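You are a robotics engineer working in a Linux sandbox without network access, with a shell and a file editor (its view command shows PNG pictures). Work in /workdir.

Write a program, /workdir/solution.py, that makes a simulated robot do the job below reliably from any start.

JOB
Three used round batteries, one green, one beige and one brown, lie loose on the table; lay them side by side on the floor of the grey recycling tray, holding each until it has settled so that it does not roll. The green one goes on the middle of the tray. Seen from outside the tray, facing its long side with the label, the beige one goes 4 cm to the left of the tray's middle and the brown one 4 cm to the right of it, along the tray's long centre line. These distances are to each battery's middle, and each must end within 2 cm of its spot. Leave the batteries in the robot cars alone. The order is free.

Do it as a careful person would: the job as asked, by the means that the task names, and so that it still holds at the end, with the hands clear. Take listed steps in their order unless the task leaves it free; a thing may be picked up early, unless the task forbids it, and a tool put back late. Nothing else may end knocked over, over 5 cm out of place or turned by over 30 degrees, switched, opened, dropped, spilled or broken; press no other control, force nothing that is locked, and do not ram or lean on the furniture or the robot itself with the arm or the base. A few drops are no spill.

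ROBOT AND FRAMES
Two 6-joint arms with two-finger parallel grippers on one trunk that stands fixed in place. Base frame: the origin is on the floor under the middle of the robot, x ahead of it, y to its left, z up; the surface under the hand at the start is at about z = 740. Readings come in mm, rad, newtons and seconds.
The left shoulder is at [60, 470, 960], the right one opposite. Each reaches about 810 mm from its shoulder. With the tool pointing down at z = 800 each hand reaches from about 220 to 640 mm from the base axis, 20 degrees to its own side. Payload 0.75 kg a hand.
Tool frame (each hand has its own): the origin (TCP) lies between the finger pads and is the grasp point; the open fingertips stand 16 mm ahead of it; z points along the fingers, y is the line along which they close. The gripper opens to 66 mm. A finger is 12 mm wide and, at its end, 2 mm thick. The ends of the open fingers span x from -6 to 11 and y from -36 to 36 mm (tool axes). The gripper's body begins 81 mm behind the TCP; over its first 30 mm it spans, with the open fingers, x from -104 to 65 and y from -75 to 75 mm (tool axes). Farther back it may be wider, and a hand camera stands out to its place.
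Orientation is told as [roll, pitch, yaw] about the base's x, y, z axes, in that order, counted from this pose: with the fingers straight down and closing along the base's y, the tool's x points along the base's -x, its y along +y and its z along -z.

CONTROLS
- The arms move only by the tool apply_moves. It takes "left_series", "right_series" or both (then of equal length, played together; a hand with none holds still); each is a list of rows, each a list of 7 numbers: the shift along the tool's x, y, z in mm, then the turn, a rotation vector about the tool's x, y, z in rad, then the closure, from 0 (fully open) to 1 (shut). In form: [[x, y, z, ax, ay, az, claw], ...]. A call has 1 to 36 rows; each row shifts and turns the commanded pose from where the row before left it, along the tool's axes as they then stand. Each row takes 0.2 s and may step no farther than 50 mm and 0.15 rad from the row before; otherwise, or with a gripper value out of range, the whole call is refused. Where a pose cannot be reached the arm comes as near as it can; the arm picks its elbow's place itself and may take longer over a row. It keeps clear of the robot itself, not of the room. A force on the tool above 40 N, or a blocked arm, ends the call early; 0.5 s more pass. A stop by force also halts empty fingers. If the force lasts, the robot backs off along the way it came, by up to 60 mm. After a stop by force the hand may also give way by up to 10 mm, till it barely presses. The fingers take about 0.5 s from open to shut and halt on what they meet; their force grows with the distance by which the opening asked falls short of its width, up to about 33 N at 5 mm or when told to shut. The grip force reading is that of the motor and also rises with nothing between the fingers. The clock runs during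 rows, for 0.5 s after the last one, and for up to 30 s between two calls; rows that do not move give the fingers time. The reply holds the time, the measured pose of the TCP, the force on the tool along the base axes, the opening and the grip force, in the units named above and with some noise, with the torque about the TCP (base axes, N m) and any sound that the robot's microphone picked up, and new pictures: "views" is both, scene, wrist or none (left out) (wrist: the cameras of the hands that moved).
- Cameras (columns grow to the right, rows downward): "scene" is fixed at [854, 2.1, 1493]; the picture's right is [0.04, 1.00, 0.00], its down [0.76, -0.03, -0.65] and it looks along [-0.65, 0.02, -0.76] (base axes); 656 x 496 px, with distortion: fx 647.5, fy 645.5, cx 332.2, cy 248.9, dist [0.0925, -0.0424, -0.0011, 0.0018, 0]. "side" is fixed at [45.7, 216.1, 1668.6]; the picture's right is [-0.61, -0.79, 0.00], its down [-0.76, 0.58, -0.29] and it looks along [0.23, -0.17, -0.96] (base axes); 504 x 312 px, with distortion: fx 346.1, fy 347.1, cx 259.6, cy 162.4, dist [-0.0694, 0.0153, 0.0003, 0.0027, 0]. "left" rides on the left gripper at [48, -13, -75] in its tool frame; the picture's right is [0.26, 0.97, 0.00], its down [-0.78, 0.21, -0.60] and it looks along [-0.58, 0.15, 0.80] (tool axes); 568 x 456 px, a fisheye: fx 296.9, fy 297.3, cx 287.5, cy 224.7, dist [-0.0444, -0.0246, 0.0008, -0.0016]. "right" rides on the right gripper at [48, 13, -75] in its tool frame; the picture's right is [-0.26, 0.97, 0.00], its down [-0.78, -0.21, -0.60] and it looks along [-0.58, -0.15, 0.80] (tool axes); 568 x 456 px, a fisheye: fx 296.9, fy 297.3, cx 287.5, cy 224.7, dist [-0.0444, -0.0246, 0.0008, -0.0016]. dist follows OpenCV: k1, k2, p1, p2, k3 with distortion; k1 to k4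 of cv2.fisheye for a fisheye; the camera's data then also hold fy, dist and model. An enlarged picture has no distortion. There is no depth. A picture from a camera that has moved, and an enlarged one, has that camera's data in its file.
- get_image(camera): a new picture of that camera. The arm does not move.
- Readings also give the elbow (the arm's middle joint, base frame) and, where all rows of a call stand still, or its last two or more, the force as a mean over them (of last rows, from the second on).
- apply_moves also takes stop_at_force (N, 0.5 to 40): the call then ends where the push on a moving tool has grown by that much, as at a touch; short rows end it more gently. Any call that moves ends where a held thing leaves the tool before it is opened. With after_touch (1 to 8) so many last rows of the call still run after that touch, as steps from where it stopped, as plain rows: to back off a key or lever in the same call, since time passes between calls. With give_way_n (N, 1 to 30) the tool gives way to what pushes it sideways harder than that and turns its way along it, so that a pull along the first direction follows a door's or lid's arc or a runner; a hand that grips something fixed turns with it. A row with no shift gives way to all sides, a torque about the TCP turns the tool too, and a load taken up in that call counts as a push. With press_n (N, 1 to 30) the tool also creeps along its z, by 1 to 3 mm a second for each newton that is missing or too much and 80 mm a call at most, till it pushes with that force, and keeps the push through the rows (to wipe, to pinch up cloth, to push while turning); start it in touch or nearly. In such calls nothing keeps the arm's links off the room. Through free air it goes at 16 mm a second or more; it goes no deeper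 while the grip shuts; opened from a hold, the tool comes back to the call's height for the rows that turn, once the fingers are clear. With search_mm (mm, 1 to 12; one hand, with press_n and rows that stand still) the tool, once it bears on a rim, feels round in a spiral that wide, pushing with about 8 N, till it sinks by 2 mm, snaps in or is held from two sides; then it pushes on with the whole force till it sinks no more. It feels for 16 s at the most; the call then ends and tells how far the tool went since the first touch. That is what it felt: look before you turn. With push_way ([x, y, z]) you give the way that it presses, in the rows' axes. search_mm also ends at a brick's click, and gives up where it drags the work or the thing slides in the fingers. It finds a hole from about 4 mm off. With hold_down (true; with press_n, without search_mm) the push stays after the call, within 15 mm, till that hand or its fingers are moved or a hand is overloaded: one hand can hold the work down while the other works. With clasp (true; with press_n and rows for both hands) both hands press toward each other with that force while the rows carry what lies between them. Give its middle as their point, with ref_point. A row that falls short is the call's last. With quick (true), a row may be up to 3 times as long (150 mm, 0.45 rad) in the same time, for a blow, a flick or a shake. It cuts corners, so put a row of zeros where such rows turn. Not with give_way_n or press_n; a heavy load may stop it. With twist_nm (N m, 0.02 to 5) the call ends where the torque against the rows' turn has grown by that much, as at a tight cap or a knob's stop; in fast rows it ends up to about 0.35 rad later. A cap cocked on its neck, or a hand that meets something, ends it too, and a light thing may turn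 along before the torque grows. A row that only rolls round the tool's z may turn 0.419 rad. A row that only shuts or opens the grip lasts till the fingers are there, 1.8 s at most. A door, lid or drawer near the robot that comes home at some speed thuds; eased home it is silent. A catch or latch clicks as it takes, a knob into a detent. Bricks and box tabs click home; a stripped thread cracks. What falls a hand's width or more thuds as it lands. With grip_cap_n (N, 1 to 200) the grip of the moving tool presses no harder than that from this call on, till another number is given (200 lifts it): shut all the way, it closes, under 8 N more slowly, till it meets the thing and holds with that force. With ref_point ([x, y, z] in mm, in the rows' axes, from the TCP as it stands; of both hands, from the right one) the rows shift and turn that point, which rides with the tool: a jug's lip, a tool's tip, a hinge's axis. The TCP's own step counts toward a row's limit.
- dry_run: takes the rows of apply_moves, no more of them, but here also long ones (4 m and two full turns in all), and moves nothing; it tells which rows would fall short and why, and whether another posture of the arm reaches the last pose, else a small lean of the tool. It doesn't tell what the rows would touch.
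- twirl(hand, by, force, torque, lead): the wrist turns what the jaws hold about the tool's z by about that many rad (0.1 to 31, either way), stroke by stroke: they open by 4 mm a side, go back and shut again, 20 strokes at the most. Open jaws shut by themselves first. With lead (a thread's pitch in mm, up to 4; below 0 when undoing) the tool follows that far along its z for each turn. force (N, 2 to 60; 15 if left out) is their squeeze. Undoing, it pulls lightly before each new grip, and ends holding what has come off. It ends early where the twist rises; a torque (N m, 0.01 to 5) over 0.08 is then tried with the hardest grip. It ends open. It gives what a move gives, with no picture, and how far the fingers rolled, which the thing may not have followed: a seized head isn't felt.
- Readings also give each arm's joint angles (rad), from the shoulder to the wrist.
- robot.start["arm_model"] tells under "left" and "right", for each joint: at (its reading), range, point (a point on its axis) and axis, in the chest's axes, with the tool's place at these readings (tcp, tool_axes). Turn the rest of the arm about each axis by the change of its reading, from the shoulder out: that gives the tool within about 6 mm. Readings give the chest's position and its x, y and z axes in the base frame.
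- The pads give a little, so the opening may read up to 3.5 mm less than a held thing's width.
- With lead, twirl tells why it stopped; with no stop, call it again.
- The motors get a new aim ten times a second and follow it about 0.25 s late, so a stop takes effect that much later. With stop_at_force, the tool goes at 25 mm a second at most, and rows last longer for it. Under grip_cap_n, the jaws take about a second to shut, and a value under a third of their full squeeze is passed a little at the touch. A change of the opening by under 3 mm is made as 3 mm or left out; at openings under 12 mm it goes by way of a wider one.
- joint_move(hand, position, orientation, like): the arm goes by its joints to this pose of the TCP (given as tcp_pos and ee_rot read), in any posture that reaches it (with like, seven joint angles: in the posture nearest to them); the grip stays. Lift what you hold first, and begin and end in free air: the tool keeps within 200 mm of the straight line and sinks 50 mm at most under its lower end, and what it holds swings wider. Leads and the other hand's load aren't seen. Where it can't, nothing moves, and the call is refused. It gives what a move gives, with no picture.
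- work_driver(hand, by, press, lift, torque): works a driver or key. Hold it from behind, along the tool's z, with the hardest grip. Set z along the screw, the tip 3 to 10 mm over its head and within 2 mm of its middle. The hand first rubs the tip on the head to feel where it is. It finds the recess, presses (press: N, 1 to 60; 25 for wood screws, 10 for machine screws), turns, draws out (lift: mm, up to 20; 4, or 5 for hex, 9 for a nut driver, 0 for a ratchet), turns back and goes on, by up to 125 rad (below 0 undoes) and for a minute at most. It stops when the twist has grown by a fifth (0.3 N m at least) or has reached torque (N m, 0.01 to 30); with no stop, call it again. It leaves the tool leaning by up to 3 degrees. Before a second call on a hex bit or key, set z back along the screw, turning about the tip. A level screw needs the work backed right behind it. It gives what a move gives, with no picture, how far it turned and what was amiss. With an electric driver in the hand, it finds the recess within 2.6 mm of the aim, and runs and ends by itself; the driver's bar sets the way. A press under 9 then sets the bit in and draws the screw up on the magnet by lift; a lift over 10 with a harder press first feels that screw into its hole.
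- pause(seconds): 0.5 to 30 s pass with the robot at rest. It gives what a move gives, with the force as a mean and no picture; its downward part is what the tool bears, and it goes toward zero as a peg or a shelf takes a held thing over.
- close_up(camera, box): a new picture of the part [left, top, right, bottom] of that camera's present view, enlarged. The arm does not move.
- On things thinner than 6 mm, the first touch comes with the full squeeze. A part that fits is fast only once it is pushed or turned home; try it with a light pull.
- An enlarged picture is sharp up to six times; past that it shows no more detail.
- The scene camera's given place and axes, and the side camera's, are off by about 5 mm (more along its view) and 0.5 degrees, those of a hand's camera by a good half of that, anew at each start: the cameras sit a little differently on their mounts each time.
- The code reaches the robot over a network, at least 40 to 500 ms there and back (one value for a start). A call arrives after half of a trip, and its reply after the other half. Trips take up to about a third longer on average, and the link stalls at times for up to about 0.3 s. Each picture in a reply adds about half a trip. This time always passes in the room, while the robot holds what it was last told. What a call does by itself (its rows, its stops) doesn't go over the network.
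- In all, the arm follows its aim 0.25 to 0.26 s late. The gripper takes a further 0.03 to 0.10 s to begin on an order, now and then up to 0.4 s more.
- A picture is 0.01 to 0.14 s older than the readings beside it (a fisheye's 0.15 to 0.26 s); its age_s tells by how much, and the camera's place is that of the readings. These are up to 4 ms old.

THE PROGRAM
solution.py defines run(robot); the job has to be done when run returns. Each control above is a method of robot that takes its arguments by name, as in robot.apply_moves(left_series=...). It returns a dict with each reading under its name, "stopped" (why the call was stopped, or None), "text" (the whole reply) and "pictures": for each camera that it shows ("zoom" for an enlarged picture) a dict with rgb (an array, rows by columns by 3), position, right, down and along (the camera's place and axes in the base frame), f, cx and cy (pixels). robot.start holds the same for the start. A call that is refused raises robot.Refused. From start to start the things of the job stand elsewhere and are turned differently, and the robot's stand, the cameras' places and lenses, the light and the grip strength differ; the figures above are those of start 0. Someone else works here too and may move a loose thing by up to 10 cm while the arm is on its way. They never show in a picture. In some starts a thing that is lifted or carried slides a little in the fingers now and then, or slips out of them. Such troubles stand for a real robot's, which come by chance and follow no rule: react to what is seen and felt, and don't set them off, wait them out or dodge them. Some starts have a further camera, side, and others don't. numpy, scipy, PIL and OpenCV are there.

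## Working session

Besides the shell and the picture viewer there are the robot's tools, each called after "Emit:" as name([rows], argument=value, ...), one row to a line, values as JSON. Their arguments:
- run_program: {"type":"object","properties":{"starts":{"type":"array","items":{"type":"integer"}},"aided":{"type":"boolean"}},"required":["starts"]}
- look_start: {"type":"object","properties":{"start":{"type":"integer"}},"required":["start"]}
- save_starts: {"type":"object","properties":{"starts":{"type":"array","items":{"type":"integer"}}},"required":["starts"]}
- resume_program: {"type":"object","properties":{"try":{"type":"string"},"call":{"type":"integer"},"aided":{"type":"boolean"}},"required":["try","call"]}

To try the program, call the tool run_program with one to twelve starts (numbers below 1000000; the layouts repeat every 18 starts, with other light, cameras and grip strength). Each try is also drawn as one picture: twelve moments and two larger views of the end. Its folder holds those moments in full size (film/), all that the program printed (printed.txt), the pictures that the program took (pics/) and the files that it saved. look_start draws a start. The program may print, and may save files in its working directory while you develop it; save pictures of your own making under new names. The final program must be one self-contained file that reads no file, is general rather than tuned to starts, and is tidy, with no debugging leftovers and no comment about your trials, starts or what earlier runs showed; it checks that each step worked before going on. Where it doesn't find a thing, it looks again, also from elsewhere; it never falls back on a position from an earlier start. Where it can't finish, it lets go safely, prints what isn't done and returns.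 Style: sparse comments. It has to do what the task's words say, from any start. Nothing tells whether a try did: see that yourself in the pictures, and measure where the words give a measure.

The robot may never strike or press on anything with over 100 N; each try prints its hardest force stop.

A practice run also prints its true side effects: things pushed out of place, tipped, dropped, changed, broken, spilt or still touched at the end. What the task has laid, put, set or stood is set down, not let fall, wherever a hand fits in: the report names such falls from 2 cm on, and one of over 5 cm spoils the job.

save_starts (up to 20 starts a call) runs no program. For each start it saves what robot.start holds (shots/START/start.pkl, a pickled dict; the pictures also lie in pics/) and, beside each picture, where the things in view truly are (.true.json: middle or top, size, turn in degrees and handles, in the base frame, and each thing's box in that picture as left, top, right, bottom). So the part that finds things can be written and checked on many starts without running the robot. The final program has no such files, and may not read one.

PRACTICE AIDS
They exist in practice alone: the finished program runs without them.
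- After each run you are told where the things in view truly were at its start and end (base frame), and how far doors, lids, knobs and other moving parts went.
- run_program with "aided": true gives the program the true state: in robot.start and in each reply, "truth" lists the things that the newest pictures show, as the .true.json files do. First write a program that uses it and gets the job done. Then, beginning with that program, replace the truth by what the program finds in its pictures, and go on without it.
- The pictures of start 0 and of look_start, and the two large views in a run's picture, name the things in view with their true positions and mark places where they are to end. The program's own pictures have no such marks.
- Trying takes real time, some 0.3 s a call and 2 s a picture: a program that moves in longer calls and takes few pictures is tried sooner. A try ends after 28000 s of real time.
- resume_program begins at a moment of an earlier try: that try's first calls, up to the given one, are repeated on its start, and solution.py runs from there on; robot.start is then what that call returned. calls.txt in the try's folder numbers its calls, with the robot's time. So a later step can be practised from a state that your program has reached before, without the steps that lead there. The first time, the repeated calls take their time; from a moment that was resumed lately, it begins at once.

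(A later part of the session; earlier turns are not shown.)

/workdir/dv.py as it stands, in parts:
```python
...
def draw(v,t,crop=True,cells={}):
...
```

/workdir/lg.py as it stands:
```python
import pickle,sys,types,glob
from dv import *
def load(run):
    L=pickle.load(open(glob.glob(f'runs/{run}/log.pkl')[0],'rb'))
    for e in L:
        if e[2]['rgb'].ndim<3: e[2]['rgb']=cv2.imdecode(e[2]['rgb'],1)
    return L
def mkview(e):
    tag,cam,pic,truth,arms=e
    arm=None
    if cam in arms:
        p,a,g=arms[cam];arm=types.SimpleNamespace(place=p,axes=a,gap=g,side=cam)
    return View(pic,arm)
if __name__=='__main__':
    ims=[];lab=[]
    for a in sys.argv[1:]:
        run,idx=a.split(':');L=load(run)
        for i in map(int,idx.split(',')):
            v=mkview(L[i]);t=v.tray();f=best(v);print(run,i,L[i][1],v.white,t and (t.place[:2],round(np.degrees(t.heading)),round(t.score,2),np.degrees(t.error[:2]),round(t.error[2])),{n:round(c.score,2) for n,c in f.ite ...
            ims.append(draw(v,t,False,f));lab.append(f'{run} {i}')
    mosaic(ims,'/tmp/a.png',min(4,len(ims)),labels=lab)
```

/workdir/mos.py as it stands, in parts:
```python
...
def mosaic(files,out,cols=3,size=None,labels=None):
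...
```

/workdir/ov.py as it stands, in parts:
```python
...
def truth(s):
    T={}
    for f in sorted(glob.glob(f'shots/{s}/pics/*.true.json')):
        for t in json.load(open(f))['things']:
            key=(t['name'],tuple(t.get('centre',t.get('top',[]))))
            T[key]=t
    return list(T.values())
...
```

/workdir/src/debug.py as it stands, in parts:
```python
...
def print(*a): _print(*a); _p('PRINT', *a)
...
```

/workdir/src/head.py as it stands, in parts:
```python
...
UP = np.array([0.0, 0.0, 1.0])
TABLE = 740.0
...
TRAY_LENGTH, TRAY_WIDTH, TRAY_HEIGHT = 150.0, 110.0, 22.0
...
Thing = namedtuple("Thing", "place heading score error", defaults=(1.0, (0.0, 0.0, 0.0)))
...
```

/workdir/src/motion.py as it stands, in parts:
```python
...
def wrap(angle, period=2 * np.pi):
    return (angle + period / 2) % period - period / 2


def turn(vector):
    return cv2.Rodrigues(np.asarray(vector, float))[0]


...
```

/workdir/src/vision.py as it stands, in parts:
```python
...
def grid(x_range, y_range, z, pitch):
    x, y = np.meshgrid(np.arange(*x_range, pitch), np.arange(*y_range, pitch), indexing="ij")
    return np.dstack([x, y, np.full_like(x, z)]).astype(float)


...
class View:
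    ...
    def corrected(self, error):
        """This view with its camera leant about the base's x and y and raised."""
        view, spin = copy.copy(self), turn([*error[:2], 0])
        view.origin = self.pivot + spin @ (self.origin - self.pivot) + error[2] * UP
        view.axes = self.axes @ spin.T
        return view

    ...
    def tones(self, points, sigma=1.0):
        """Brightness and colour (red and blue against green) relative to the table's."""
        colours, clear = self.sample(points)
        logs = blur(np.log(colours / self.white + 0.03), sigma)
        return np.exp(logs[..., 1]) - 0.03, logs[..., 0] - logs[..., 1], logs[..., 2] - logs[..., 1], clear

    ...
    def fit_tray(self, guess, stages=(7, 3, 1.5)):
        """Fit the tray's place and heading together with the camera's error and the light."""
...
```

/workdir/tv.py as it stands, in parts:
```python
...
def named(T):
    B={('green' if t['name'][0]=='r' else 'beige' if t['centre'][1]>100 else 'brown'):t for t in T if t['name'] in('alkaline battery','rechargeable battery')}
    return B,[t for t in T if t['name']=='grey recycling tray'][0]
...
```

```bash
cd /workdir && cat runs/011_start8/debug.txt; cat runs/011_start14/debug.txt; ls runs/011_start8
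```

```text
[10] survey {'tray': '[346.3 167.3] 5d s0.88', 'green': '[ 268.5 -181.8] 87d s0.98', 'brown': '[ 345.7 -112. ] 93d s0.88', 'beige': '[245.  235.5] 90d s0.94'} set()
[10] vote None 0.00 [[0.0, 0.0], [0.0, 0.0]] [346.1 167.3] 5d s0.89
[10] vote None 0.00 [[0.0, 0.0], [0.0, 0.0]] [340.8 166.7] 5d s0.84
[20] FORGET tray [346.3 167.3] 5d s0.88
[20]   #2 tray [317.5 182.5] -7d s0.83 [2.4 0.  0.6]
[20] PRINT Setback: the tray is not where it seemed to be
[20] survey {'green': '[ 268.5 -181.8] 87d s0.98', 'brown': '[ 345.7 -112. ] 93d s0.88', 'beige': '[245.  235.5] 90d s0.94', 'tray': '[317.5 182.5] -7d s0.83'} set()
[20] vote None 0.00 [[0.0, 0.0], [0.0, 0.0]] [340.9 166.7] 5d s0.84
[30]   #5 tray [317.1 180.7] -7d s0.79 [3.7 0.1 7.4]
[30] vote left 0.00 [[0.0, 0.0], [0.0, 0.0]] [317.1 180.7] -7d s0.79
[45] FORGET tray [317.1 180.7] -7d s0.79
[45]   #6 tray [356.7 153.1] -0d s0.82 [ 0.1 -1.6  3. ]
[45] PRINT Setback: the tray is not where it seemed to be
[45] survey {'green': '[ 268.5 -181.8] 87d s0.98', 'brown': '[ 345.7 -112. ] 93d s0.88', 'beige': '[245.  235.5] 90d s0.94', 'tray': '[356.7 153.1] -0d s0.82'} set()
[45] vote None 0.00 [[0.0, 0.0], [0.0, 0.0]] [346.1 167.3] 5d s0.89
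[45] vote None 0.00 [[0.0, 0.0], [0.0, 0.0]] [340.8 166.7] 5d s0.83
[55] FORGET tray [356.7 153.1] -0d s0.82
[55]   #9 tray [343.6 146.4] 87d s0.75 [-5.4  3.   5.5]
[55] PRINT Setback: the tray is not where it seemed to be
[55] survey {'green': '[ 268.5 -181.8] 87d s0.98', 'brown': '[ 345.7 -112. ] 93d s0.88', 'beige': '[245.  235.5] 90d s0.94', 'tray': '[343.6 146.4] 87d s0.75'} set()
[72] FORGET tray [343.6 146.4] 87d s0.75
[72]   #12 tray [367.6 206.6] 84d s0.85 [-0.9 -4.1  0.7]
[72] PRINT Setback: the tray is not where it seemed to be
[72] survey {'green': '[ 268.5 -181.8] 87d s0.98', 'brown': '[ 345.7 -112. ] 93d s0.88', 'beige': '[245.  235.5] 90d s0.94', 'tray': '[367.6 206.6] 84d s0.85'} set()
[84] FORGET tray [367.6 206.6] 84d s0.85
[84]   #15 tray [317.8 154.6] 173d s0.56 [1.3 2.5 1.4]
[84] PRINT Setback: the tray is not where it seemed to be
[84] survey {'green': '[ 268.5 -181.8] 87d s0.98', 'brown': '[ 345.7 -112. ] 93d s0.88', 'beige': '[245.  235.5] 90d s0.94', 'tray': '[317.8 154.6] 173d s0.56'} set()
[84] vote None 0.00 [[0.0, 0.0], [0.0, 0.0]] [346.1 167.4] 185d s0.89
[84] vote None 0.00 [[0.0, 0.0], [0.0, 0.0]] [340.9 166.7] 185d s0.84
[94]   #18 tray [322.1 164.6] 174d s0.87 [1.1 0.9 6. ]
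[94] vote left 0.00 [[0.0, 0.0], [0.0, 0.0]] [322.1 164.6] 174d s0.87
[110] FORGET tray [322.1 164.6] 174d s0.87
[110]   #19 tray [352.4 154.4] 179d s0.76 [ 0.6 -0.8  4. ]
[110] PRINT Setback: the tray is not where it seemed to be
[110] survey {'green': '[ 268.5 -181.8] 87d s0.98', 'brown': '[ 345.7 -112. ] 93d s0.88', 'beige': '[245.  235.5] 90d s0.94', 'tray': '[352.4 154.4] 179d s0.76'} set()
[110] vote None 0.00 [[0.0, 0.0], [0.0, 0.0]] [346.1 167.4] 185d s0.89
[110] vote None 0.00 [[0.0, 0.0], [0.0, 0.0]] [340.9 166.7] 185d s0.84
[120] FORGET tray [352.4 154.4] 179d s0.76
[120]   #22 tray [343.2 145.2] 263d s0.77 [-5.8  1.1  5.2]
[120] PRINT Setback: the tray is not where it seemed to be
[120] survey {'green': '[ 268.5 -181.8] 87d s0.98', 'brown': '[ 345.7 -112. ] 93d s0.88', 'beige': '[245.  235.5] 90d s0.94', 'tray': '[343.2 145.2] 263d s0.77'} set()
[137] FORGET tray [343.2 145.2] 263d s0.77
[137]   #25 tray [372.7 204.2] 264d s0.86 [-1.5 -4.5 -0.4]
[137] PRINT Setback: the tray is not where it seemed to be
[137] survey {'green': '[ 268.5 -181.8] 87d s0.98', 'brown': '[ 345.7 -112. ] 93d s0.88', 'beige': '[245.  235.5] 90d s0.94', 'tray': '[372.7 204.2] 264d s0.86'} set()
[149] FORGET tray [372.7 204.2] 264d s0.86
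[149]   #28 tray [318.1 155.2] 174d s0.58 [1.7 2.6 1.3]
[149] PRINT Setback: the tray is not where it seemed to be
[149] survey {'green': '[ 268.5 -181.8] 87d s0.98', 'brown': '[ 345.7 -112. ] 93d s0.88', 'beige': '[245.  235.5] 90d s0.94', 'tray': '[318.1 155.2] 174d s0.58'} set()
[149] vote None 0.00 [[0.0, 0.0], [0.0, 0.0]] [346.1 167.4] 185d s0.89
[149] vote None 0.00 [[0.0, 0.0], [0.0, 0.0]] [340.9 166.7] 185d s0.84
[160]   #31 tray [319.5 181.3] 173d s0.80 [2.8 0.  0.7]
[160] vote left 0.00 [[0.0, 0.0], [0.0, 0.0]] [319.5 181.3] 173d s0.80
[175] FORGET tray [319.5 181.3] 173d s0.80
[175]   #32 tray [358.8 153.1] 179d s0.82 [ 0.3 -0.8  4.2]
[175] PRINT Setback: the tray is not where it seemed to be
[175] survey {'green': '[ 268.5 -181.8] 87d s0.98', 'brown': '[ 345.7 -112. ] 93d s0.88', 'beige': '[245.  235.5] 90d s0.94', 'tray': '[358.8 153.1] 179d s0.82'} set()
[175] vote None 0.00 [[0.0, 0.0], [0.0, 0.0]] [346.1 167.4] 185d s0.89
[175] vote None 0.00 [[0.0, 0.0], [0.0, 0.0]] [340.9 166.7] 185d s0.84
[185] FORGET tray [358.8 153.1] 179d s0.82
[185]   #35 tray [343.  147.1] 267d s0.76 [-5.5  2.9  5.1]
[185] PRINT Setback: the tray is not where it seemed to be
[185] survey {'green': '[ 268.5 -181.8] 87d s0.98', 'brown': '[ 345.7 -112. ] 93d s0.88', 'beige': '[245.  235.5] 90d s0.94', 'tray': '[343.  147.1] 267d s0.76'} set()
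[202] FORGET tray [343.  147.1] 267d s0.76
[202]   #38 tray [370.6 206.8] 264d s0.85 [-0.9 -4.6  0.3]
[202] PRINT Setback: the tray is not where it seemed to be
[202] survey {'green': '[ 268.5 -181.8] 87d s0.98', 'brown': '[ 345.7 -112. ] 93d s0.88', 'beige': '[245.  235.5] 90d s0.94', 'tray': '[370.6 206.8] 264d s0.85'} set()
[214] FORGET tray [370.6 206.8] 264d s0.85
[214]   #41 tray [317.3 155.5] 174d s0.57 [1.5 2.6 1. ]
[214] PRINT Setback: the tray is not where it seemed to be
[214] survey {'green': '[ 268.5 -181.8] 87d s0.98', 'brown': '[ 345.7 -112. ] 93d s0.88', 'beige': '[245.  235.5] 90d s0.94', 'tray': '[317.3 155.5] 174d s0.57'} set()
[214] vote None 0.00 [[0.0, 0.0], [0.0, 0.0]] [346.1 167.4] 185d s0.89
[214] vote None 0.00 [[0.0, 0.0], [0.0, 0.0]] [340.9 166.7] 185d s0.84
[225]   #44 tray [321.7 165. ] 174d s0.87 [1.4 0.8 6.4]
[225] vote left 0.00 [[0.0, 0.0], [0.0, 0.0]] [321.7 165. ] 174d s0.87
[240]   #45 tray [350.2 155.2] 180d s0.73 [ 0.6 -1.5  3.8]
[240] PRINT Setback: the tray is not where it seemed to be
[240] survey {'green': '[ 268.5 -181.8] 87d s0.98', 'brown': '[ 345.7 -112. ] 93d s0.88', 'beige': '[245.  235.5] 90d s0.94', 'tray': '[350.2 155.2] 180d s0.73'} set()
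[240] vote None 0.00 [[0.0, 0.0], [0.0, 0.0]] [346.1 167.4] 185d s0.89
[240] vote None 0.00 [[0.0, 0.0], [0.0, 0.0]] [340.9 166.7] 185d s0.83
[250] FORGET tray [350.2 155.2] 180d s0.73
[250]   #48 tray [320.2 184.2] 173d s0.83 [ 2.7 -0.1  0.8]
[250] PRINT Setback: the tray is not where it seemed to be
[250] survey {'green': '[ 268.5 -181.8] 87d s0.98', 'brown': '[ 345.7 -112. ] 93d s0.88', 'beige': '[245.  235.5] 90d s0.94', 'tray': '[320.2 184.2] 173d s0.83'} set()
[250] vote None 0.00 [[0.0, 0.0], [0.0, 0.0]] [346.1 167.4] 185d s0.89
[250] vote None 0.00 [[0.0, 0.0], [0.0, 0.0]] [340.9 166.7] 185d s0.84
[260]   #51 tray [316.6 181. ] 173d s0.79 [3.6 0.2 7.1]
[260] vote left 0.00 [[0.0, 0.0], [0.0, 0.0]] [316.6 181. ] 173d s0.79
[276] FORGET tray [316.6 181. ] 173d s0.79
[276]   #52 tray [356.4 153.2] 180d s0.83 [ 0.2 -1.5  3. ]
[276] PRINT Setback: the tray is not where it seemed to be
[276] survey {'green': '[ 268.5 -181.8] 87d s0.98', 'brown': '[ 345.7 -112. ] 93d s0.88', 'beige': '[245.  235.5] 90d s0.94', 'tray': '[356.4 153.2] 180d s0.83'} set()
[276] vote None 0.00 [[0.0, 0.0], [0.0, 0.0]] [346.1 167.4] 185d s0.89
[276] vote None 0.00 [[0.0, 0.0], [0.0, 0.0]] [340.9 166.7] 185d s0.84
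[286] FORGET tray [356.4 153.2] 180d s0.83
[286]   #55 tray [343.8 146. ] 267d s0.76 [-5.4  3.   5.4]
[286] PRINT Setback: the tray is not where it seemed to be
[286] survey {'green': '[ 268.5 -181.8] 87d s0.98', 'brown': '[ 345.7 -112. ] 93d s0.88', 'beige': '[245.  235.5] 90d s0.94', 'tray': '[343.8 146. ] 267d s0.76'} set()
[303] FORGET tray [343.8 146. ] 267d s0.76
[303]   #58 tray [373.1 206.8] 264d s0.85 [-1.2 -4.9 -0.3]
[303] PRINT Setback: the tray is not where it seemed to be
[303] survey {'green': '[ 268.5 -181.8] 87d s0.98', 'brown': '[ 345.7 -112. ] 93d s0.88', 'beige': '[245.  235.5] 90d s0.94', 'tray': '[373.1 206.8] 264d s0.85'} set()
[315] FORGET tray [373.1 206.8] 264d s0.85
[315]   #61 tray [318.6 156. ] 175d s0.59 [1.9 1.9 0.1]
[315] PRINT Setback: the tray is not where it seemed to be
[315] survey {'green': '[ 268.5 -181.8] 87d s0.98', 'brown': '[ 345.7 -112. ] 93d s0.88', 'beige': '[245.  235.5] 90d s0.94', 'tray': '[318.6 156. ] 175d s0.59'} set()
[315] vote None 0.00 [[0.0, 0.0], [0.0, 0.0]] [346.1 167.4] 185d s0.89
[315] vote None 0.00 [[0.0, 0.0], [0.0, 0.0]] [340.9 166.7] 185d s0.84
[326]   #64 tray [321.5 164.8] 174d s0.87 [1.3 0.9 6.1]
[326] vote left 0.00 [[0.0, 0.0], [0.0, 0.0]] [321.5 164.8] 174d s0.87
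[342] FORGET tray [321.5 164.8] 174d s0.87
[342]   #65 tray [358.9 152.9] 179d s0.82 [ 0.1 -0.9  4.2]
[342] PRINT Setback: the tray is not where it seemed to be
[342] PRINT Not done: not seen on its spot in the tray: green, brown, beige.
[10] survey {'tray': '[320.5 -64. ] -53d s0.88', 'green': '[ 299.4 -235.6] 90d s0.92', 'brown': '[ 370.9 -321. ] 87d s0.94', 'beige': '[404.8 128. ] 92d s0.94'} set()
[10] vote None -0.33 [[0.42, 5.01], [0.0, 0.0]] [314.4 -55.3] -52d s0.89
[10] vote None 0.00 [[0.0, 0.0], [0.0, 0.0]] [320.6 -64.1] -53d s0.90
[24]   #2 tray [327.4 -40.3] -56d s0.87 [-1.2 -2.3  2.9]
[24] vote left 0.00 [[0.0, 0.0], [0.0, 0.0]] [327.4 -40.3] -56d s0.87
[34] FORGET tray [327.4 -40.3] -56d s0.87
[34]   #3 tray [304.8 -74. ] -50d s0.78 [-0.2  0.2 -3.3]
[34] vote right 0.00 [[0.0, 0.0], [0.0, 0.0]] [304.8 -74. ] -50d s0.78
[34] FORGET tray [304.8 -74. ] -50d s0.78
[34] PRINT Setback: the tray's label could not be made out
[34] survey {'green': '[ 299.4 -235.6] 90d s0.92', 'brown': '[ 370.9 -321. ] 87d s0.94', 'beige': '[404.8 128. ] 92d s0.94'} set()
[34] SEARCH
[112] survey {'green': '[ 299.4 -235.6] 90d s0.92', 'brown': '[ 370.9 -321. ] 87d s0.94', 'beige': '[404.8 128. ] 92d s0.94', 'tray': '[320.7 -64.2] -53d s0.90'} set()
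[112] vote None -0.33 [[0.41, 5.01], [0.0, 0.0]] [314.4 -55.4] -52d s0.89
[112] vote None 0.00 [[0.0, 0.0], [0.0, 0.0]] [320.6 -64.2] -53d s0.90
[126]   #32 tray [327.4 -40.4] -56d s0.88 [-1.2 -2.2  2.8]
[126] vote left 0.00 [[0.0, 0.0], [0.0, 0.0]] [327.4 -40.4] -56d s0.88
[137] FORGET tray [327.4 -40.4] -56d s0.88
[137]   #33 tray [305.4 -74.1] -50d s0.77 [-0.3  0.2 -3. ]
[137] vote right 0.00 [[0.0, 0.0], [0.0, 0.0]] [305.4 -74.1] -50d s0.77
[137] FORGET tray [305.4 -74.1] -50d s0.77
[137] PRINT Setback: the tray's label could not be made out
[137] survey {'green': '[ 299.4 -235.6] 90d s0.92', 'brown': '[ 370.9 -321. ] 87d s0.94', 'beige': '[404.8 128. ] 92d s0.94'} set()
[137] SEARCH
[215] survey {'green': '[ 299.4 -235.6] 90d s0.92', 'brown': '[ 370.9 -321. ] 87d s0.94', 'beige': '[404.8 128. ] 92d s0.94', 'tray': '[320.6 -64.2] -53d s0.90'} set()
[215] vote None -0.33 [[0.42, 5.01], [0.0, 0.0]] [314.4 -55.4] -52d s0.89
[215] vote None 0.00 [[0.0, 0.0], [0.0, 0.0]] [320.6 -64.2] -53d s0.90
[229]   #62 tray [327.  -40.1] -56d s0.88 [-1.1 -2.2  3.1]
[229] vote left 0.00 [[0.0, 0.0], [0.0, 0.0]] [327.  -40.1] -56d s0.88
[239] FORGET tray [327.  -40.1] -56d s0.88
[239]   #63 tray [304.7 -73.8] -50d s0.78 [-0.1 -0.  -4. ]
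[239] vote right 0.00 [[0.0, 0.0], [0.0, 0.0]] [304.7 -73.8] -50d s0.78
[239] FORGET tray [304.7 -73.8] -50d s0.78
[239] PRINT Setback: the tray's label could not be made out
[239] survey {'green': '[ 299.4 -235.6] 90d s0.92', 'brown': '[ 370.9 -321. ] 87d s0.94', 'beige': '[404.8 128. ] 92d s0.94'} set()
[239] PRINT Not done: not seen on its spot in the tray: green, brown, beige.
calls.txt
debug.txt
film
film.png
log.pkl
pics
printed.txt
solution.py
```

```bash
cd /workdir && export OMP_NUM_THREADS=1 OPENBLAS_NUM_THREADS=1 && python lg.py 011_start8:2,5,6,9,12,15 011_start14:2,3
```

```text
011_start8 2 left [209.8 212.3 205.2] (array([317.6, 182.3]), -7, np.float64(0.82), array([ 2.6, -0. ]), 1) {}
011_start8 5 left [204.2 206.6 199.8] (array([317.2, 180.7]), -7, np.float64(0.78), array([3.7, 0.1]), 7) {}
011_start8 6 left [212.8 214.4 206.8] (array([356.7, 153.4]), 0, np.float64(0.82), array([ 0.2, -1.6]), 3) {'beige': np.float64(1.0)}
011_start8 9 left [212.6 215.1 208. ] (array([343.4, 146.6]), 88, np.float64(0.76), array([-5.6,  3.1]), 5) {'beige': np.float64(0.69)}
011_start8 12 left [201.  203.  196.1] (array([352.6, 185.3]), -5, np.float64(0.88), array([-0.4,  1.1]), 2) {}
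011_start8 15 left [215.3 217.9 210.7] (array([317.5, 155. ]), -6, np.float64(0.56), array([1.5, 2.6]), 2) {'beige': np.float64(0.96)}
011_start14 2 left [167.1 158.8 149.7] (array([327.5, -40.5]), -56, np.float64(0.87), array([-1.2, -2.3]), 3) {'green': np.float64(0.61)}
011_start14 3 right [190.7 182.8 175.5] (array([304.7, -73.8]), -50, np.float64(0.78), array([-0.1, -0. ]), -4) {'green': np.float64(0.93), 'brown': np.float64(0.33), 'beige': np.float64(0.3)}
```

View /tmp/a.png

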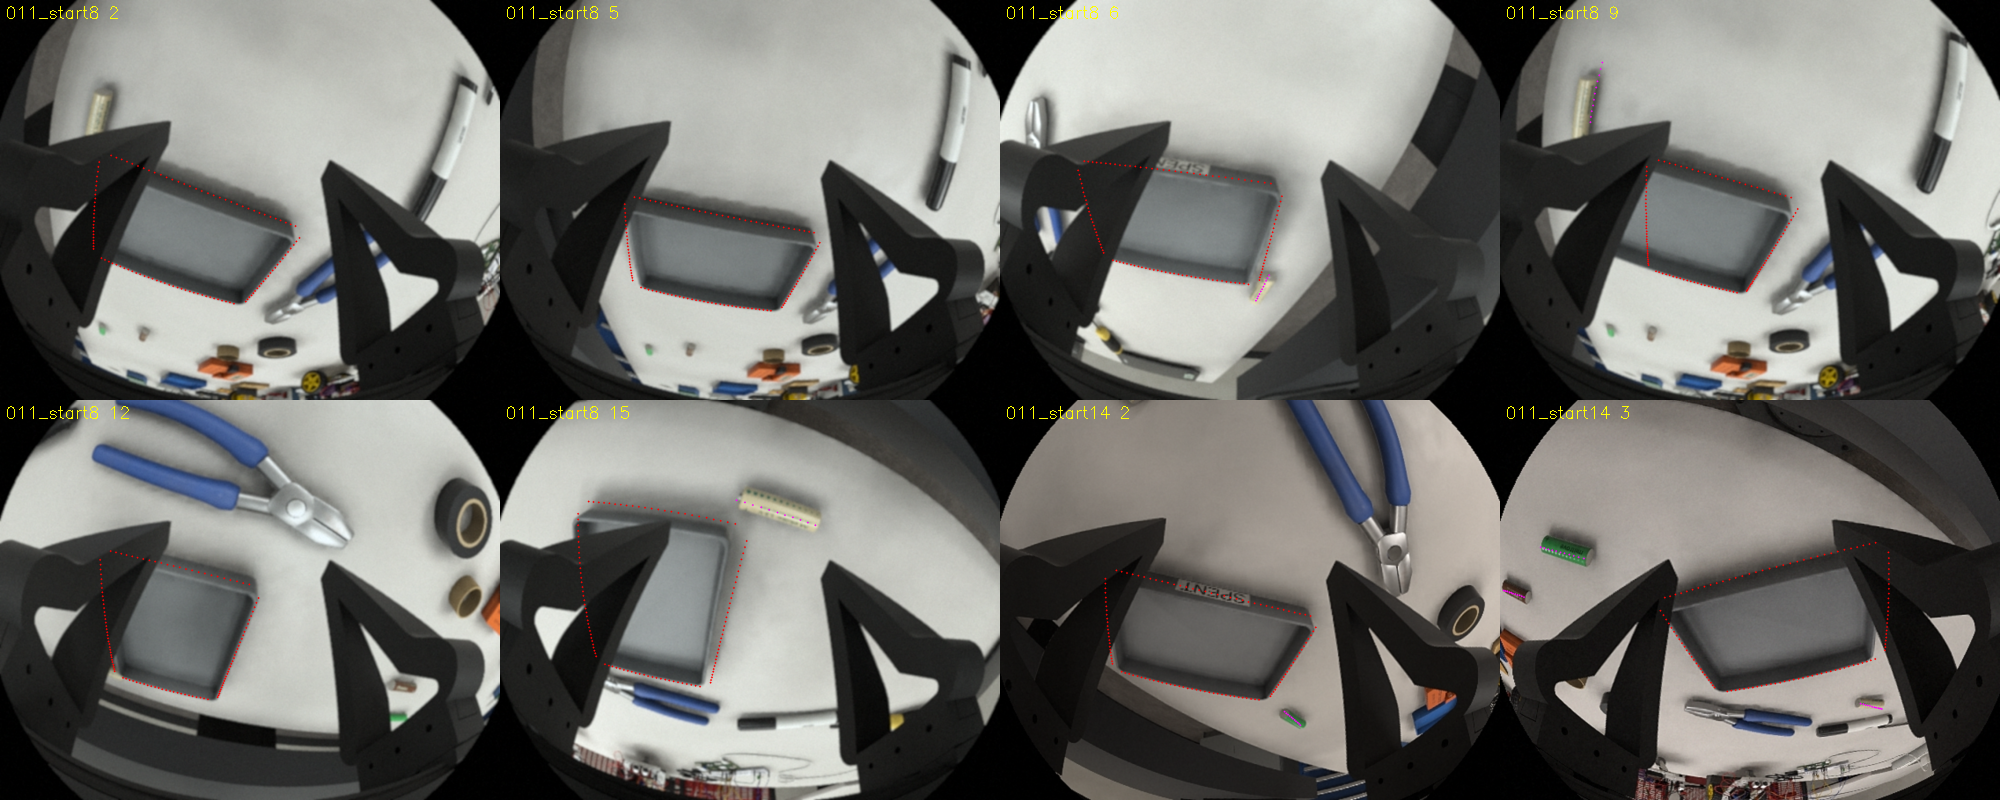

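```bash
cd /workdir && export OMP_NUM_THREADS=1 OPENBLAS_NUM_THREADS=1 && cat > t9.py <<'E'
from lg import *
ims=[]
for run,i in (('011_start14',2),('011_start14',3),('011_start8',5),('011_start8',6)):
    L=load(run);im=L[i][2]['rgb'][140:370,70:560,::-1].astype(float);im=np.clip(im*230/np.percentile(im,90),0,255).astype(np.uint8)
    ims.append(cv2.resize(im,None,fx=2,fy=2,interpolation=cv2.INTER_CUBIC))
cv2.imwrite('/tmp/a.png',np.vstack([np.hstack(ims[:2]),np.hstack(ims[2:])]))
E
python t9.py
```

```text
(no output)
```

View /tmp/a.png

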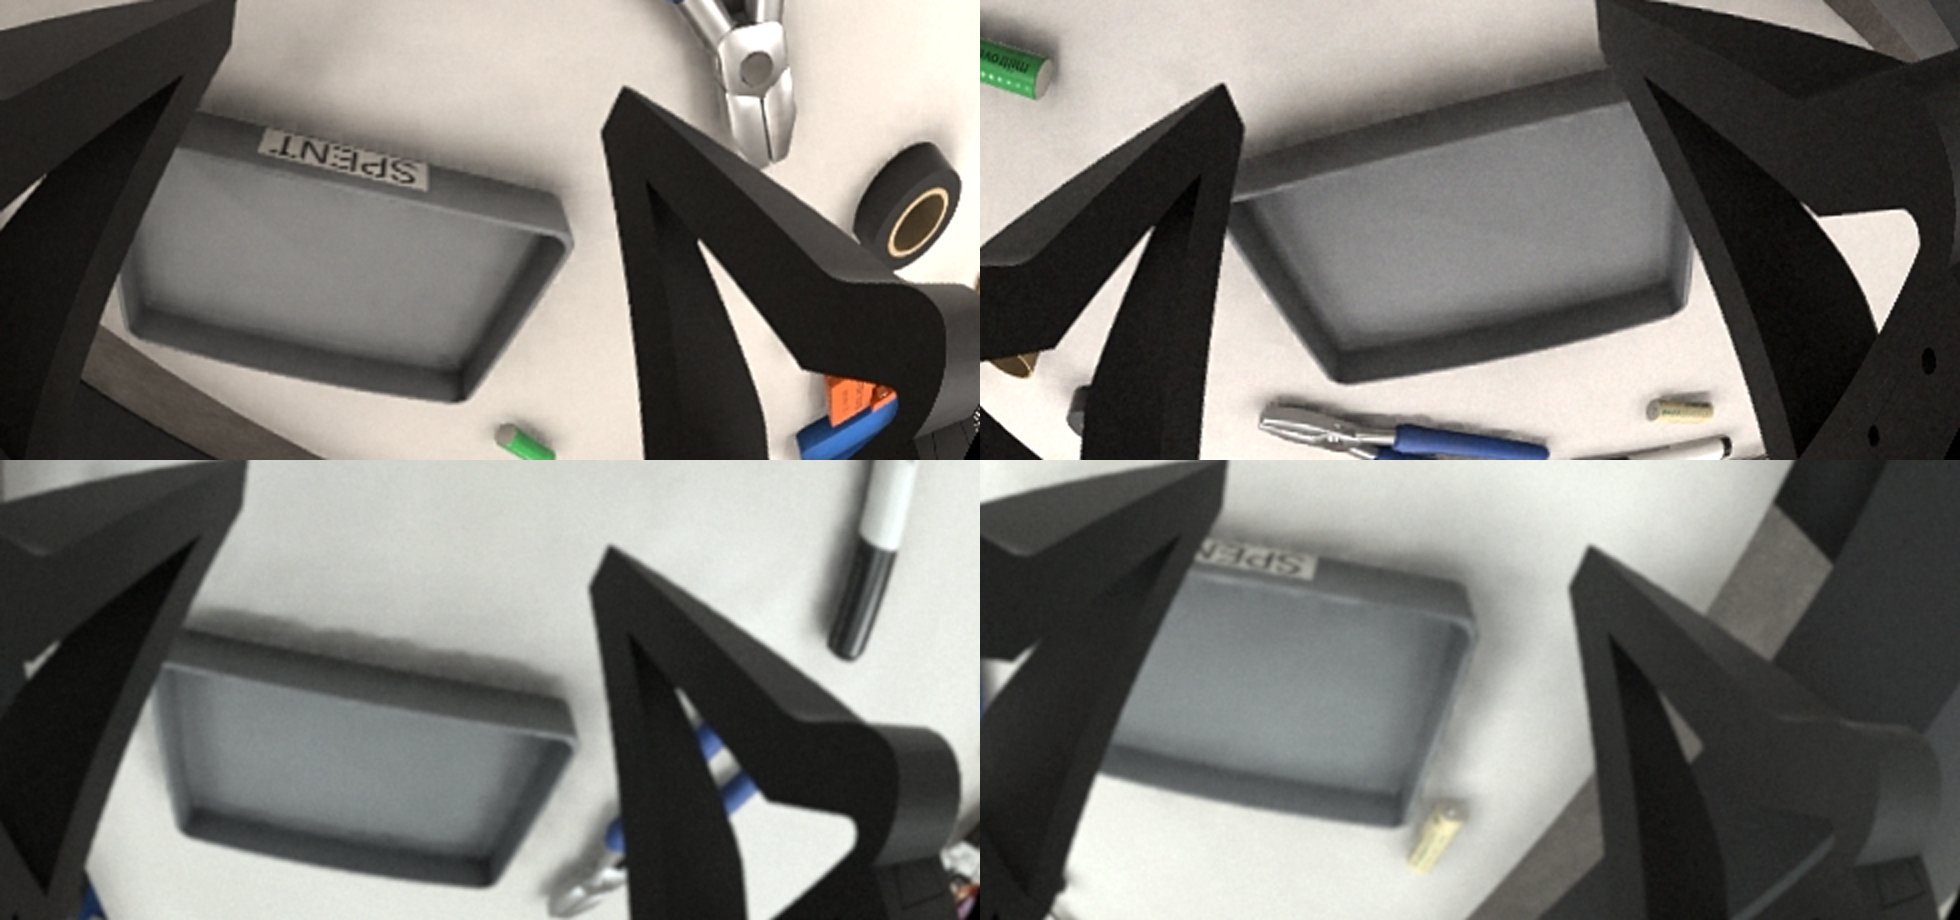

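```bash
cd /workdir && export OMP_NUM_THREADS=1 OPENBLAS_NUM_THREADS=1 && cat > t10.py <<'E'
from lg import *
import os
out=[]
for r in sorted(os.listdir('runs')):
    if not os.path.exists(f'runs/{r}/log.pkl'): continue
    try: L=load(r)
    except Exception as e: print(r,'fail',e);continue
    s=int(r.split('start')[1]);B,tr=named(truth(s));g=Thing(np.r_[tr['centre'][:2],740.],np.radians(tr['yaw']))
    seen=[]
    for i,e in enumerate(L):
        try:
            if e[1] not in('left','right'): continue
            v=mkview(e)
        except Exception as ex: print(r,i,ex);break
        if norm((v.origin-g.place)[:2])>200 or v.arm.place[2]<775: continue
        if any(norm(v.origin-o)<12 for o in seen): continue
        seen.append(v.origin)
        t=v.fit_tray(g)
        print(r,i,round(t.score,2),(t.place-g.place)[:2],round(np.degrees(wrap(t.heading-g.heading,np.pi))),np.degrees(t.error[:2]),round(t.error[2]),v.origin-g.place,round(v.arm.gap))
        if t.score>.6: out.append((r,i,e,tuple(t),tuple(g)))
pickle.dump(out,open('/tmp/wv.pkl','wb'));print(len(out))
E
python t10.py
```

```text
002_start0 fail only integers, slices (`:`), ellipsis (`...`), numpy.newaxis (`None`) and integer or boolean arrays are valid indices
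003_start0 3 0.77 [ 0.1 14.2] -6 [2.6 1.1] 9 [-163.2   64.2  151.9] 66
003_start0 9 0.89 [3.7 3.6] 1 [ 1.7 -0.9] 4 [-42.2  24.6 133.1] 13
003_start0 13 0.85 [7.1 5.5] 1 [ 0.8 -1.5] 3 [-37.9  27.5 193.3] 66
003_start0 20 0.03 [-2.5  2.2] 0 [0.7 0.4] 1 [ -22.9 -134.8  134.8] 0
003_start0 24 0.76 [2.9 7.2] 4 [0.2 0.5] 2 [ -21.2 -134.7  183.1] 66
003_start0 25 0.83 [11.5 14.5] 3 [ 0.6 -2.6] -2 [-35.1  11.5 161.1] 36
003_start0 26 0.79 [ 9.9 10.3] 2 [-1.5 -1.5] -1 [-36.7  12.4 121.3] 36
003_start0 29 0.9 [9.1 1.9] 3 [ 1.5 -2. ] -1 [-35.4  11.6 136. ] 13
003_start0 30 0.88 [7.2 0.3] 3 [-0.5 -2.1] 0 [-32.6  45.  134.7] 13
003_start0 34 0.84 [9.2 1.2] 3 [ 0.2 -2.1] 1 [-30.   45.5 186.8] 66
003_start0 41 0.71 [ 9.6 -3.3] 2 [-1.5 -1.2] -2 [-68.5 -26.5 133.3] 13
003_start0 45 0.77 [11.5  2. ] 2 [-0.6 -1.1] -3 [-64.4 -28.4 182.8] 66
011_start0 2 0.78 [-2.5 10.2] -3 [0.6 0.9] 5 [-162.2   57.4  151.4] 66
011_start0 19 0.83 [3.3 6.3] -1 [-1.6 -1.6] -2 [-69.   -9.5 131.7] 13
011_start0 21 0.83 [ 6.1 11.2] -1 [-0.9 -1.5] -2 [-62.  -20.  181.6] 66
011_start0 30 0.73 [4.3 3.7] 1 [0.1 0. ] 4 [-40.8  36.4 125.1] 13
011_start0 32 0.8 [5.3 2.9] 1 [ 0.4 -0.9] 3 [-52.3  18.  176.5] 66
011_start0 53 0.66 [ 0.4 -1.7] 1 [ 0.2 -1.9] -1 [ -13.2 -188.9  179.2] 66
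011_start0 57 0.57 [ 1.5 -0.2] 0 [-1.8  0.4] -1 [-84.9 -66.7 147.8] 66
011_start0 59 0.31 [-1.3 -0.6] 0 [-2.3  0.3] -4 [-71.5 -79.2 106. ] 36
011_start0 70 0.7 [4.4 6. ] 0 [-3.3 -0.6] 0 [-45.1  55.5 116.9] 13
011_start0 71 0.7 [ 2.4 13. ] 0 [-1.7  1.4] 0 [-67.1  67.9 167.1] 66
011_start14 2 0.87 [ 9.3 18.4] -4 [-1.3 -2.3] 3 [129.2 108.5 150.9] 66
011_start14 3 0.78 [-12.9 -15.3] 2 [-0.3  0.1] -3 [-121.1  -85.2  152.6] 66
011_start14 6 0.86 [-8.5 24.5] -4 [ 1.3 -0. ] 0 [-21.6 177.7 243.1] 66
011_start14 9 0.88 [ 3.1 -6.5] 0 [ 2.9 -1.6] -2 [-22.5 -60.2 243.6] 66
011_start8 2 0.82 [-23.2  14.3] -12 [ 2.7 -0.1] 2 [-19.7 164.3 153.8] 66
011_start8 5 0.79 [-22.8  12.1] -12 [ 3.4 -0.3] 7 [-15.  181.3 153.9] 66
011_start8 6 0.82 [ 15.8 -14.6] -5 [ 0.2 -1.7] 3 [ -29.1 -155.1  152.7] 66
011_start8 9 0.82 [-20.4  17.3] -12 [2.7 0.1] 1 [  3.3 151.  154.4] 66
011_start8 12 0.88 [11.6 17.4] -10 [-0.3  1. ] 2 [171.3 -18.2 151.7] 66
011_start8 15 0.57 [-25.7 -12.5] -10 [1.7 3.1] 2 [-141.7   42.1  154.1] 66
011_start8 18 0.8 [-20.7  13.6] -12 [ 3.3 -0.1] 2 [-15.  153.2 153.8] 66
011_start8 19 0.81 [ 18.2 -14.2] -5 [ 0.2 -1.7] 4 [ -29.9 -182.9  152.4] 66
011_start8 25 0.9 [12.3 16.6] -10 [-0.3  1. ] 3 [170.  -30.9 151.8] 66
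31
```

```bash
cd /workdir && export OMP_NUM_THREADS=1 OPENBLAS_NUM_THREADS=1 && cat > t11.py <<'E'
from lg import *
from scipy.optimize import least_squares
from scipy.sparse import lil_matrix
D=pickle.load(open('/tmp/wv.pkl','rb'))
D=[d for k,d in enumerate(D) if k in (0,1,2,5,9,10,11,12,13,15,19,20,21,22,23,24,25,26,27,28)]
names='shadow decay wall rim inner floor fdark fdecay binset finset L W H rimw corner'.split()
P0=np.array([.4,8,.42,.56,.37,.62,.16,10,4,6.5,150,110,22,2.5,8.])
def drawp(v,rays,fit,soft,P):
    sh,dec,wall,rimc,inn,flo,fd,fdec,bi,fi,Ln,W,H,rw,co=P
    view=v.corrected(fit[3:6]);frame=turn(UP*fit[2])
    origin,sights=(view.origin-[*fit[:2],TABLE])@frame,rays@view.axes@frame
    slopes=sights[...,:2]/np.minimum(sights[...,2:],-1e-3)
    def outside(height,inset):
        past=abs(origin[:2]+slopes*(height-origin[2]))-[Ln/2-co-.5-inset,W/2-co-.5-inset]
        x,y=past[...,0],past[...,1]
        return np.hypot(np.maximum(x,0),np.maximum(y,0))+np.minimum(np.maximum(x,y),0)-co
    def paint(below,distance,shade): return below+(shade-below)*(.5-.5*np.tanh(distance/soft))
    rim,base,floor=outside(H,0),outside(0,bi),outside(2,fi)
    body=np.minimum(np.minimum(rim,base),outside(H/2,bi/2))
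    light=paint(paint(1-sh*np.exp(-np.maximum(base,0)/dec),body,wall),rim,rimc)
    inner=paint(inn,floor,flo-fd*np.exp(np.minimum(floor,0)/fdec))
    return paint(light,rim+rw,inner)
V=[]
for r,i,e,t,g in D:
    v=mkview(e);t=Thing(*t);fit=np.r_[t.place[:2],t.heading,t.error,0];view=v.corrected(t.error)
    points=grid((-110,111),(-90,91),TRAY_HEIGHT/2,2)@turn(UP*fit[2]).T+[*fit[:2],TABLE]
    light,red,blue,clear=view.tones(points,.5)
    usable=clear&(np.hypot(red+.015,blue-.015)<.085)&(light>.17)
    V.append((v,((points-view.origin)@view.axes.T)[usable],light[usable],usable,fit))
def hp(m,usable,s=3):
    a=np.zeros(usable.shape);a[usable]=m
    return m-HP*(cv2.GaussianBlur(a,(0,0),s)/np.maximum(cv2.GaussianBlur(usable*1.,(0,0),s),1e-3))[usable]
free=np.arange(15);free=free[~np.isin(free,[10])]
def res1(k,fit,P):
    v,rays,light,usable,_=V[k]
    m=(np.minimum(drawp(v,rays,fit,SOFT,P)*np.exp(fit[6]),255/v.white[1])-light)/.08
    return hp(m,usable)
nud=np.array([.2,.2,.002,.001,.001,.2,.01]);pn=np.array([.01,.2,.01,.01,.01,.01,.01,.2,.1,.1,.2,.2,.2,.1,.2])
fits=[x[4].copy() for x in V];P=P0.copy()
prior=np.r_[1e-3,1e-3,1,np.array([.05,.05,4,.3])**-2]
for HP,SOFT,its in((.7,2.5,10),(.7,1.5,12)):
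  for it in range(its):
    n=len(V)*7+len(free);A=np.zeros((n,n));b=np.zeros(n);tot=0
    for k in range(len(V)):
        m=res1(k,fits[k],P);J=[(res1(k,fits[k]+np.eye(7)[j]*nud[j],P)-m)/nud[j] for j in range(7)]+[(res1(k,fits[k],P+np.eye(15)[j]*pn[j])-m)/pn[j] for j in free]
        J=np.array(J);w=J/(1+m**2/1)**2*(2/12)**2*4;ix=np.r_[7*k+np.arange(7),7*len(V)+np.arange(len(free))]
        A[np.ix_(ix,ix)]+=w@J.T;b[ix]+=w@m;A[ix[:7],ix[:7]]+=prior;b[ix[:7]]+=prior*np.r_[0,0,0,fits[k][3:]];tot+=np.mean(m**2/(1+m**2))
    s=np.linalg.solve(A+1e-3*np.diag(np.diag(A)),b)*1.3
    for k in range(len(V)): fits[k]=fits[k]-s[7*k:7*k+7]
    P[free]-=s[7*len(V):]
    if it%3==0: print(round(tot/len(V),4),{n:round(p,2) for n,p in zip(names,P.tolist())})
for d,x,f in zip(D,V,fits): print(d[0],d[1],f[:2]-d[4][0][:2],f[:2]-x[4][:2],np.degrees(np.r_[wrap(f[2]-d[4][1],np.pi),f[3:5]]),f[5].round(1),f[6].round(2))
ims=[draw(x[0],Thing(np.r_[f[:2],740],f[2],1,f[3:6]),True) for x,f in zip(V,fits)]
mosaic([ims[k] for k in (0,6,10,11,14,15,16,18)],'/tmp/a.png',4,labels=['']*8)
E
time python t11.py
```

```text
0.1693 {'shadow': 0.4, 'decay': 12.4, 'wall': 0.45, 'rim': 0.63, 'inner': 0.33, 'floor': 0.62, 'fdark': 0.29, 'fdecay': 8.13, 'binset': 2.33, 'finset': 2.23, 'L': 150.0, 'W': 109.31, 'H': 21.55, 'rimw': 1.18, 'corner': 8.49}
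0.1152 {'shadow': 0.63, 'decay': 12.4, 'wall': 0.36, 'rim': 0.38, 'inner': 0.28, 'floor': 0.6, 'fdark': 0.17, 'fdecay': 9.87, 'binset': 4.59, 'finset': 0.97, 'L': 150.0, 'W': 108.22, 'H': 21.51, 'rimw': 2.06, 'corner': 7.72}
0.0996 {'shadow': 0.72, 'decay': 13.15, 'wall': 0.31, 'rim': 0.35, 'inner': 0.27, 'floor': 0.61, 'fdark': 0.32, 'fdecay': 11.59, 'binset': 5.79, 'finset': -1.71, 'L': 150.0, 'W': 108.19, 'H': 21.14, 'rimw': 3.7, 'corner': 6.97}
0.0986 {'shadow': 0.75, 'decay': 13.27, 'wall': 0.31, 'rim': 0.35, 'inner': 0.27, 'floor': 0.61, 'fdark': 0.33, 'fdecay': 11.56, 'binset': 6.36, 'finset': -2.2, 'L': 150.0, 'W': 108.17, 'H': 21.09, 'rimw': 4.02, 'corner': 6.76}
0.1081 {'shadow': 0.76, 'decay': 13.63, 'wall': 0.3, 'rim': 0.36, 'inner': 0.28, 'floor': 0.61, 'fdark': 0.33, 'fdecay': 11.49, 'binset': 6.05, 'finset': -2.09, 'L': 150.0, 'W': 108.18, 'H': 21.4, 'rimw': 3.96, 'corner': 6.91}
0.1029 {'shadow': 0.75, 'decay': 13.44, 'wall': 0.31, 'rim': 0.37, 'inner': 0.28, 'floor': 0.61, 'fdark': 0.32, 'fdecay': 11.61, 'binset': 5.75, 'finset': -1.93, 'L': 150.0, 'W': 108.02, 'H': 21.93, 'rimw': 3.7, 'corner': 6.84}
0.1024 {'shadow': 0.74, 'decay': 13.42, 'wall': 0.32, 'rim': 0.38, 'inner': 0.28, 'floor': 0.61, 'fdark': 0.31, 'fdecay': 11.65, 'binset': 5.52, 'finset': -1.52, 'L': 150.0, 'W': 107.88, 'H': 22.08, 'rimw': 3.56, 'corner': 7.05}
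0.1024 {'shadow': 0.74, 'decay': 13.36, 'wall': 0.32, 'rim': 0.38, 'inner': 0.28, 'floor': 0.61, 'fdark': 0.31, 'fdecay': 11.62, 'binset': 5.41, 'finset': -1.46, 'L': 150.0, 'W': 107.81, 'H': 22.06, 'rimw': 3.5, 'corner': 7.15}
003_start0 3 [8.  6.9] [ 7.9 -7.3] [-3.   0.9  1.6] 14.3 0.18
003_start0 9 [6.1 5. ] [2.4 1.4] [ 1.2  3.5 -1.4] 6.1 -0.05
003_start0 13 [5.5 2.8] [-1.6 -2.7] [0.9 0.6 0.2] 8.1 -0.01
003_start0 26 [11.9 10.3] [ 2. -0.] [ 2.8 -1.3 -1.6] 0.7 -0.02
003_start0 41 [11.3 -3.3] [1.8 0. ] [ 2.7 -2.2 -0.6] 1.3 -0.0
003_start0 45 [13.5  2.2] [2.  0.2] [ 2.4 -0.6 -0.5] 1.2 0.01
011_start0 2 [6.5 5.3] [ 9. -5.] [-1.7  0.1  1.7] 13.3 0.14
011_start0 19 [5.8 6.3] [ 2.5 -0. ] [-0.4 -2.1 -1.7] 0.9 -0.01
011_start0 21 [ 7.5 12.7] [1.4 1.5] [-0.9 -0.3 -1.2] 0.2 0.01
011_start0 32 [4.7 1.4] [-0.6 -1.4] [1.  0.3 0.6] 6.9 -0.03
011_start14 2 [ 4.9 14.7] [-4.5 -3.7] [-4.4 -0.7 -2.4] 8.2 -0.0
011_start14 3 [-2.3 -9.9] [10.6  5.3] [1.  0.4 0.5] 4.2 -0.04
011_start14 6 [-6.8 13.6] [  1.7 -10.9] [-3.4  0.4 -0.1] 6.1 -0.07
011_start14 9 [-0.5 -7.9] [-3.6 -1.4] [ 0.1  1.9 -0. ] 4.5 -0.01
011_start8 2 [-20.1   5.8] [ 3.1 -8.6] [-12.    4.5  -0.5] 13.2 -0.01
011_start8 5 [-22.3   2.3] [ 0.5 -9.7] [-11.2   4.9   0.2] 18.2 0.0
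011_start8 6 [ 20.3 -10.1] [4.5 4.5] [-2.5 -0.4 -3.7] 5.0 -0.0
011_start8 9 [-19.1   7.9] [ 1.3 -9.4] [-11.1   4.3   0.1] 12.1 -0.02
011_start8 12 [ 8.2 17.6] [-3.4  0.2] [-9.7 -0.2  0.9] 5.1 0.01
011_start8 18 [-15.5   3. ] [  5.2 -10.5] [-12.7   5.6  -1.1] 17.3 -0.0
real	0m10.362s
user	0m10.244s
sys	0m0.120s
```

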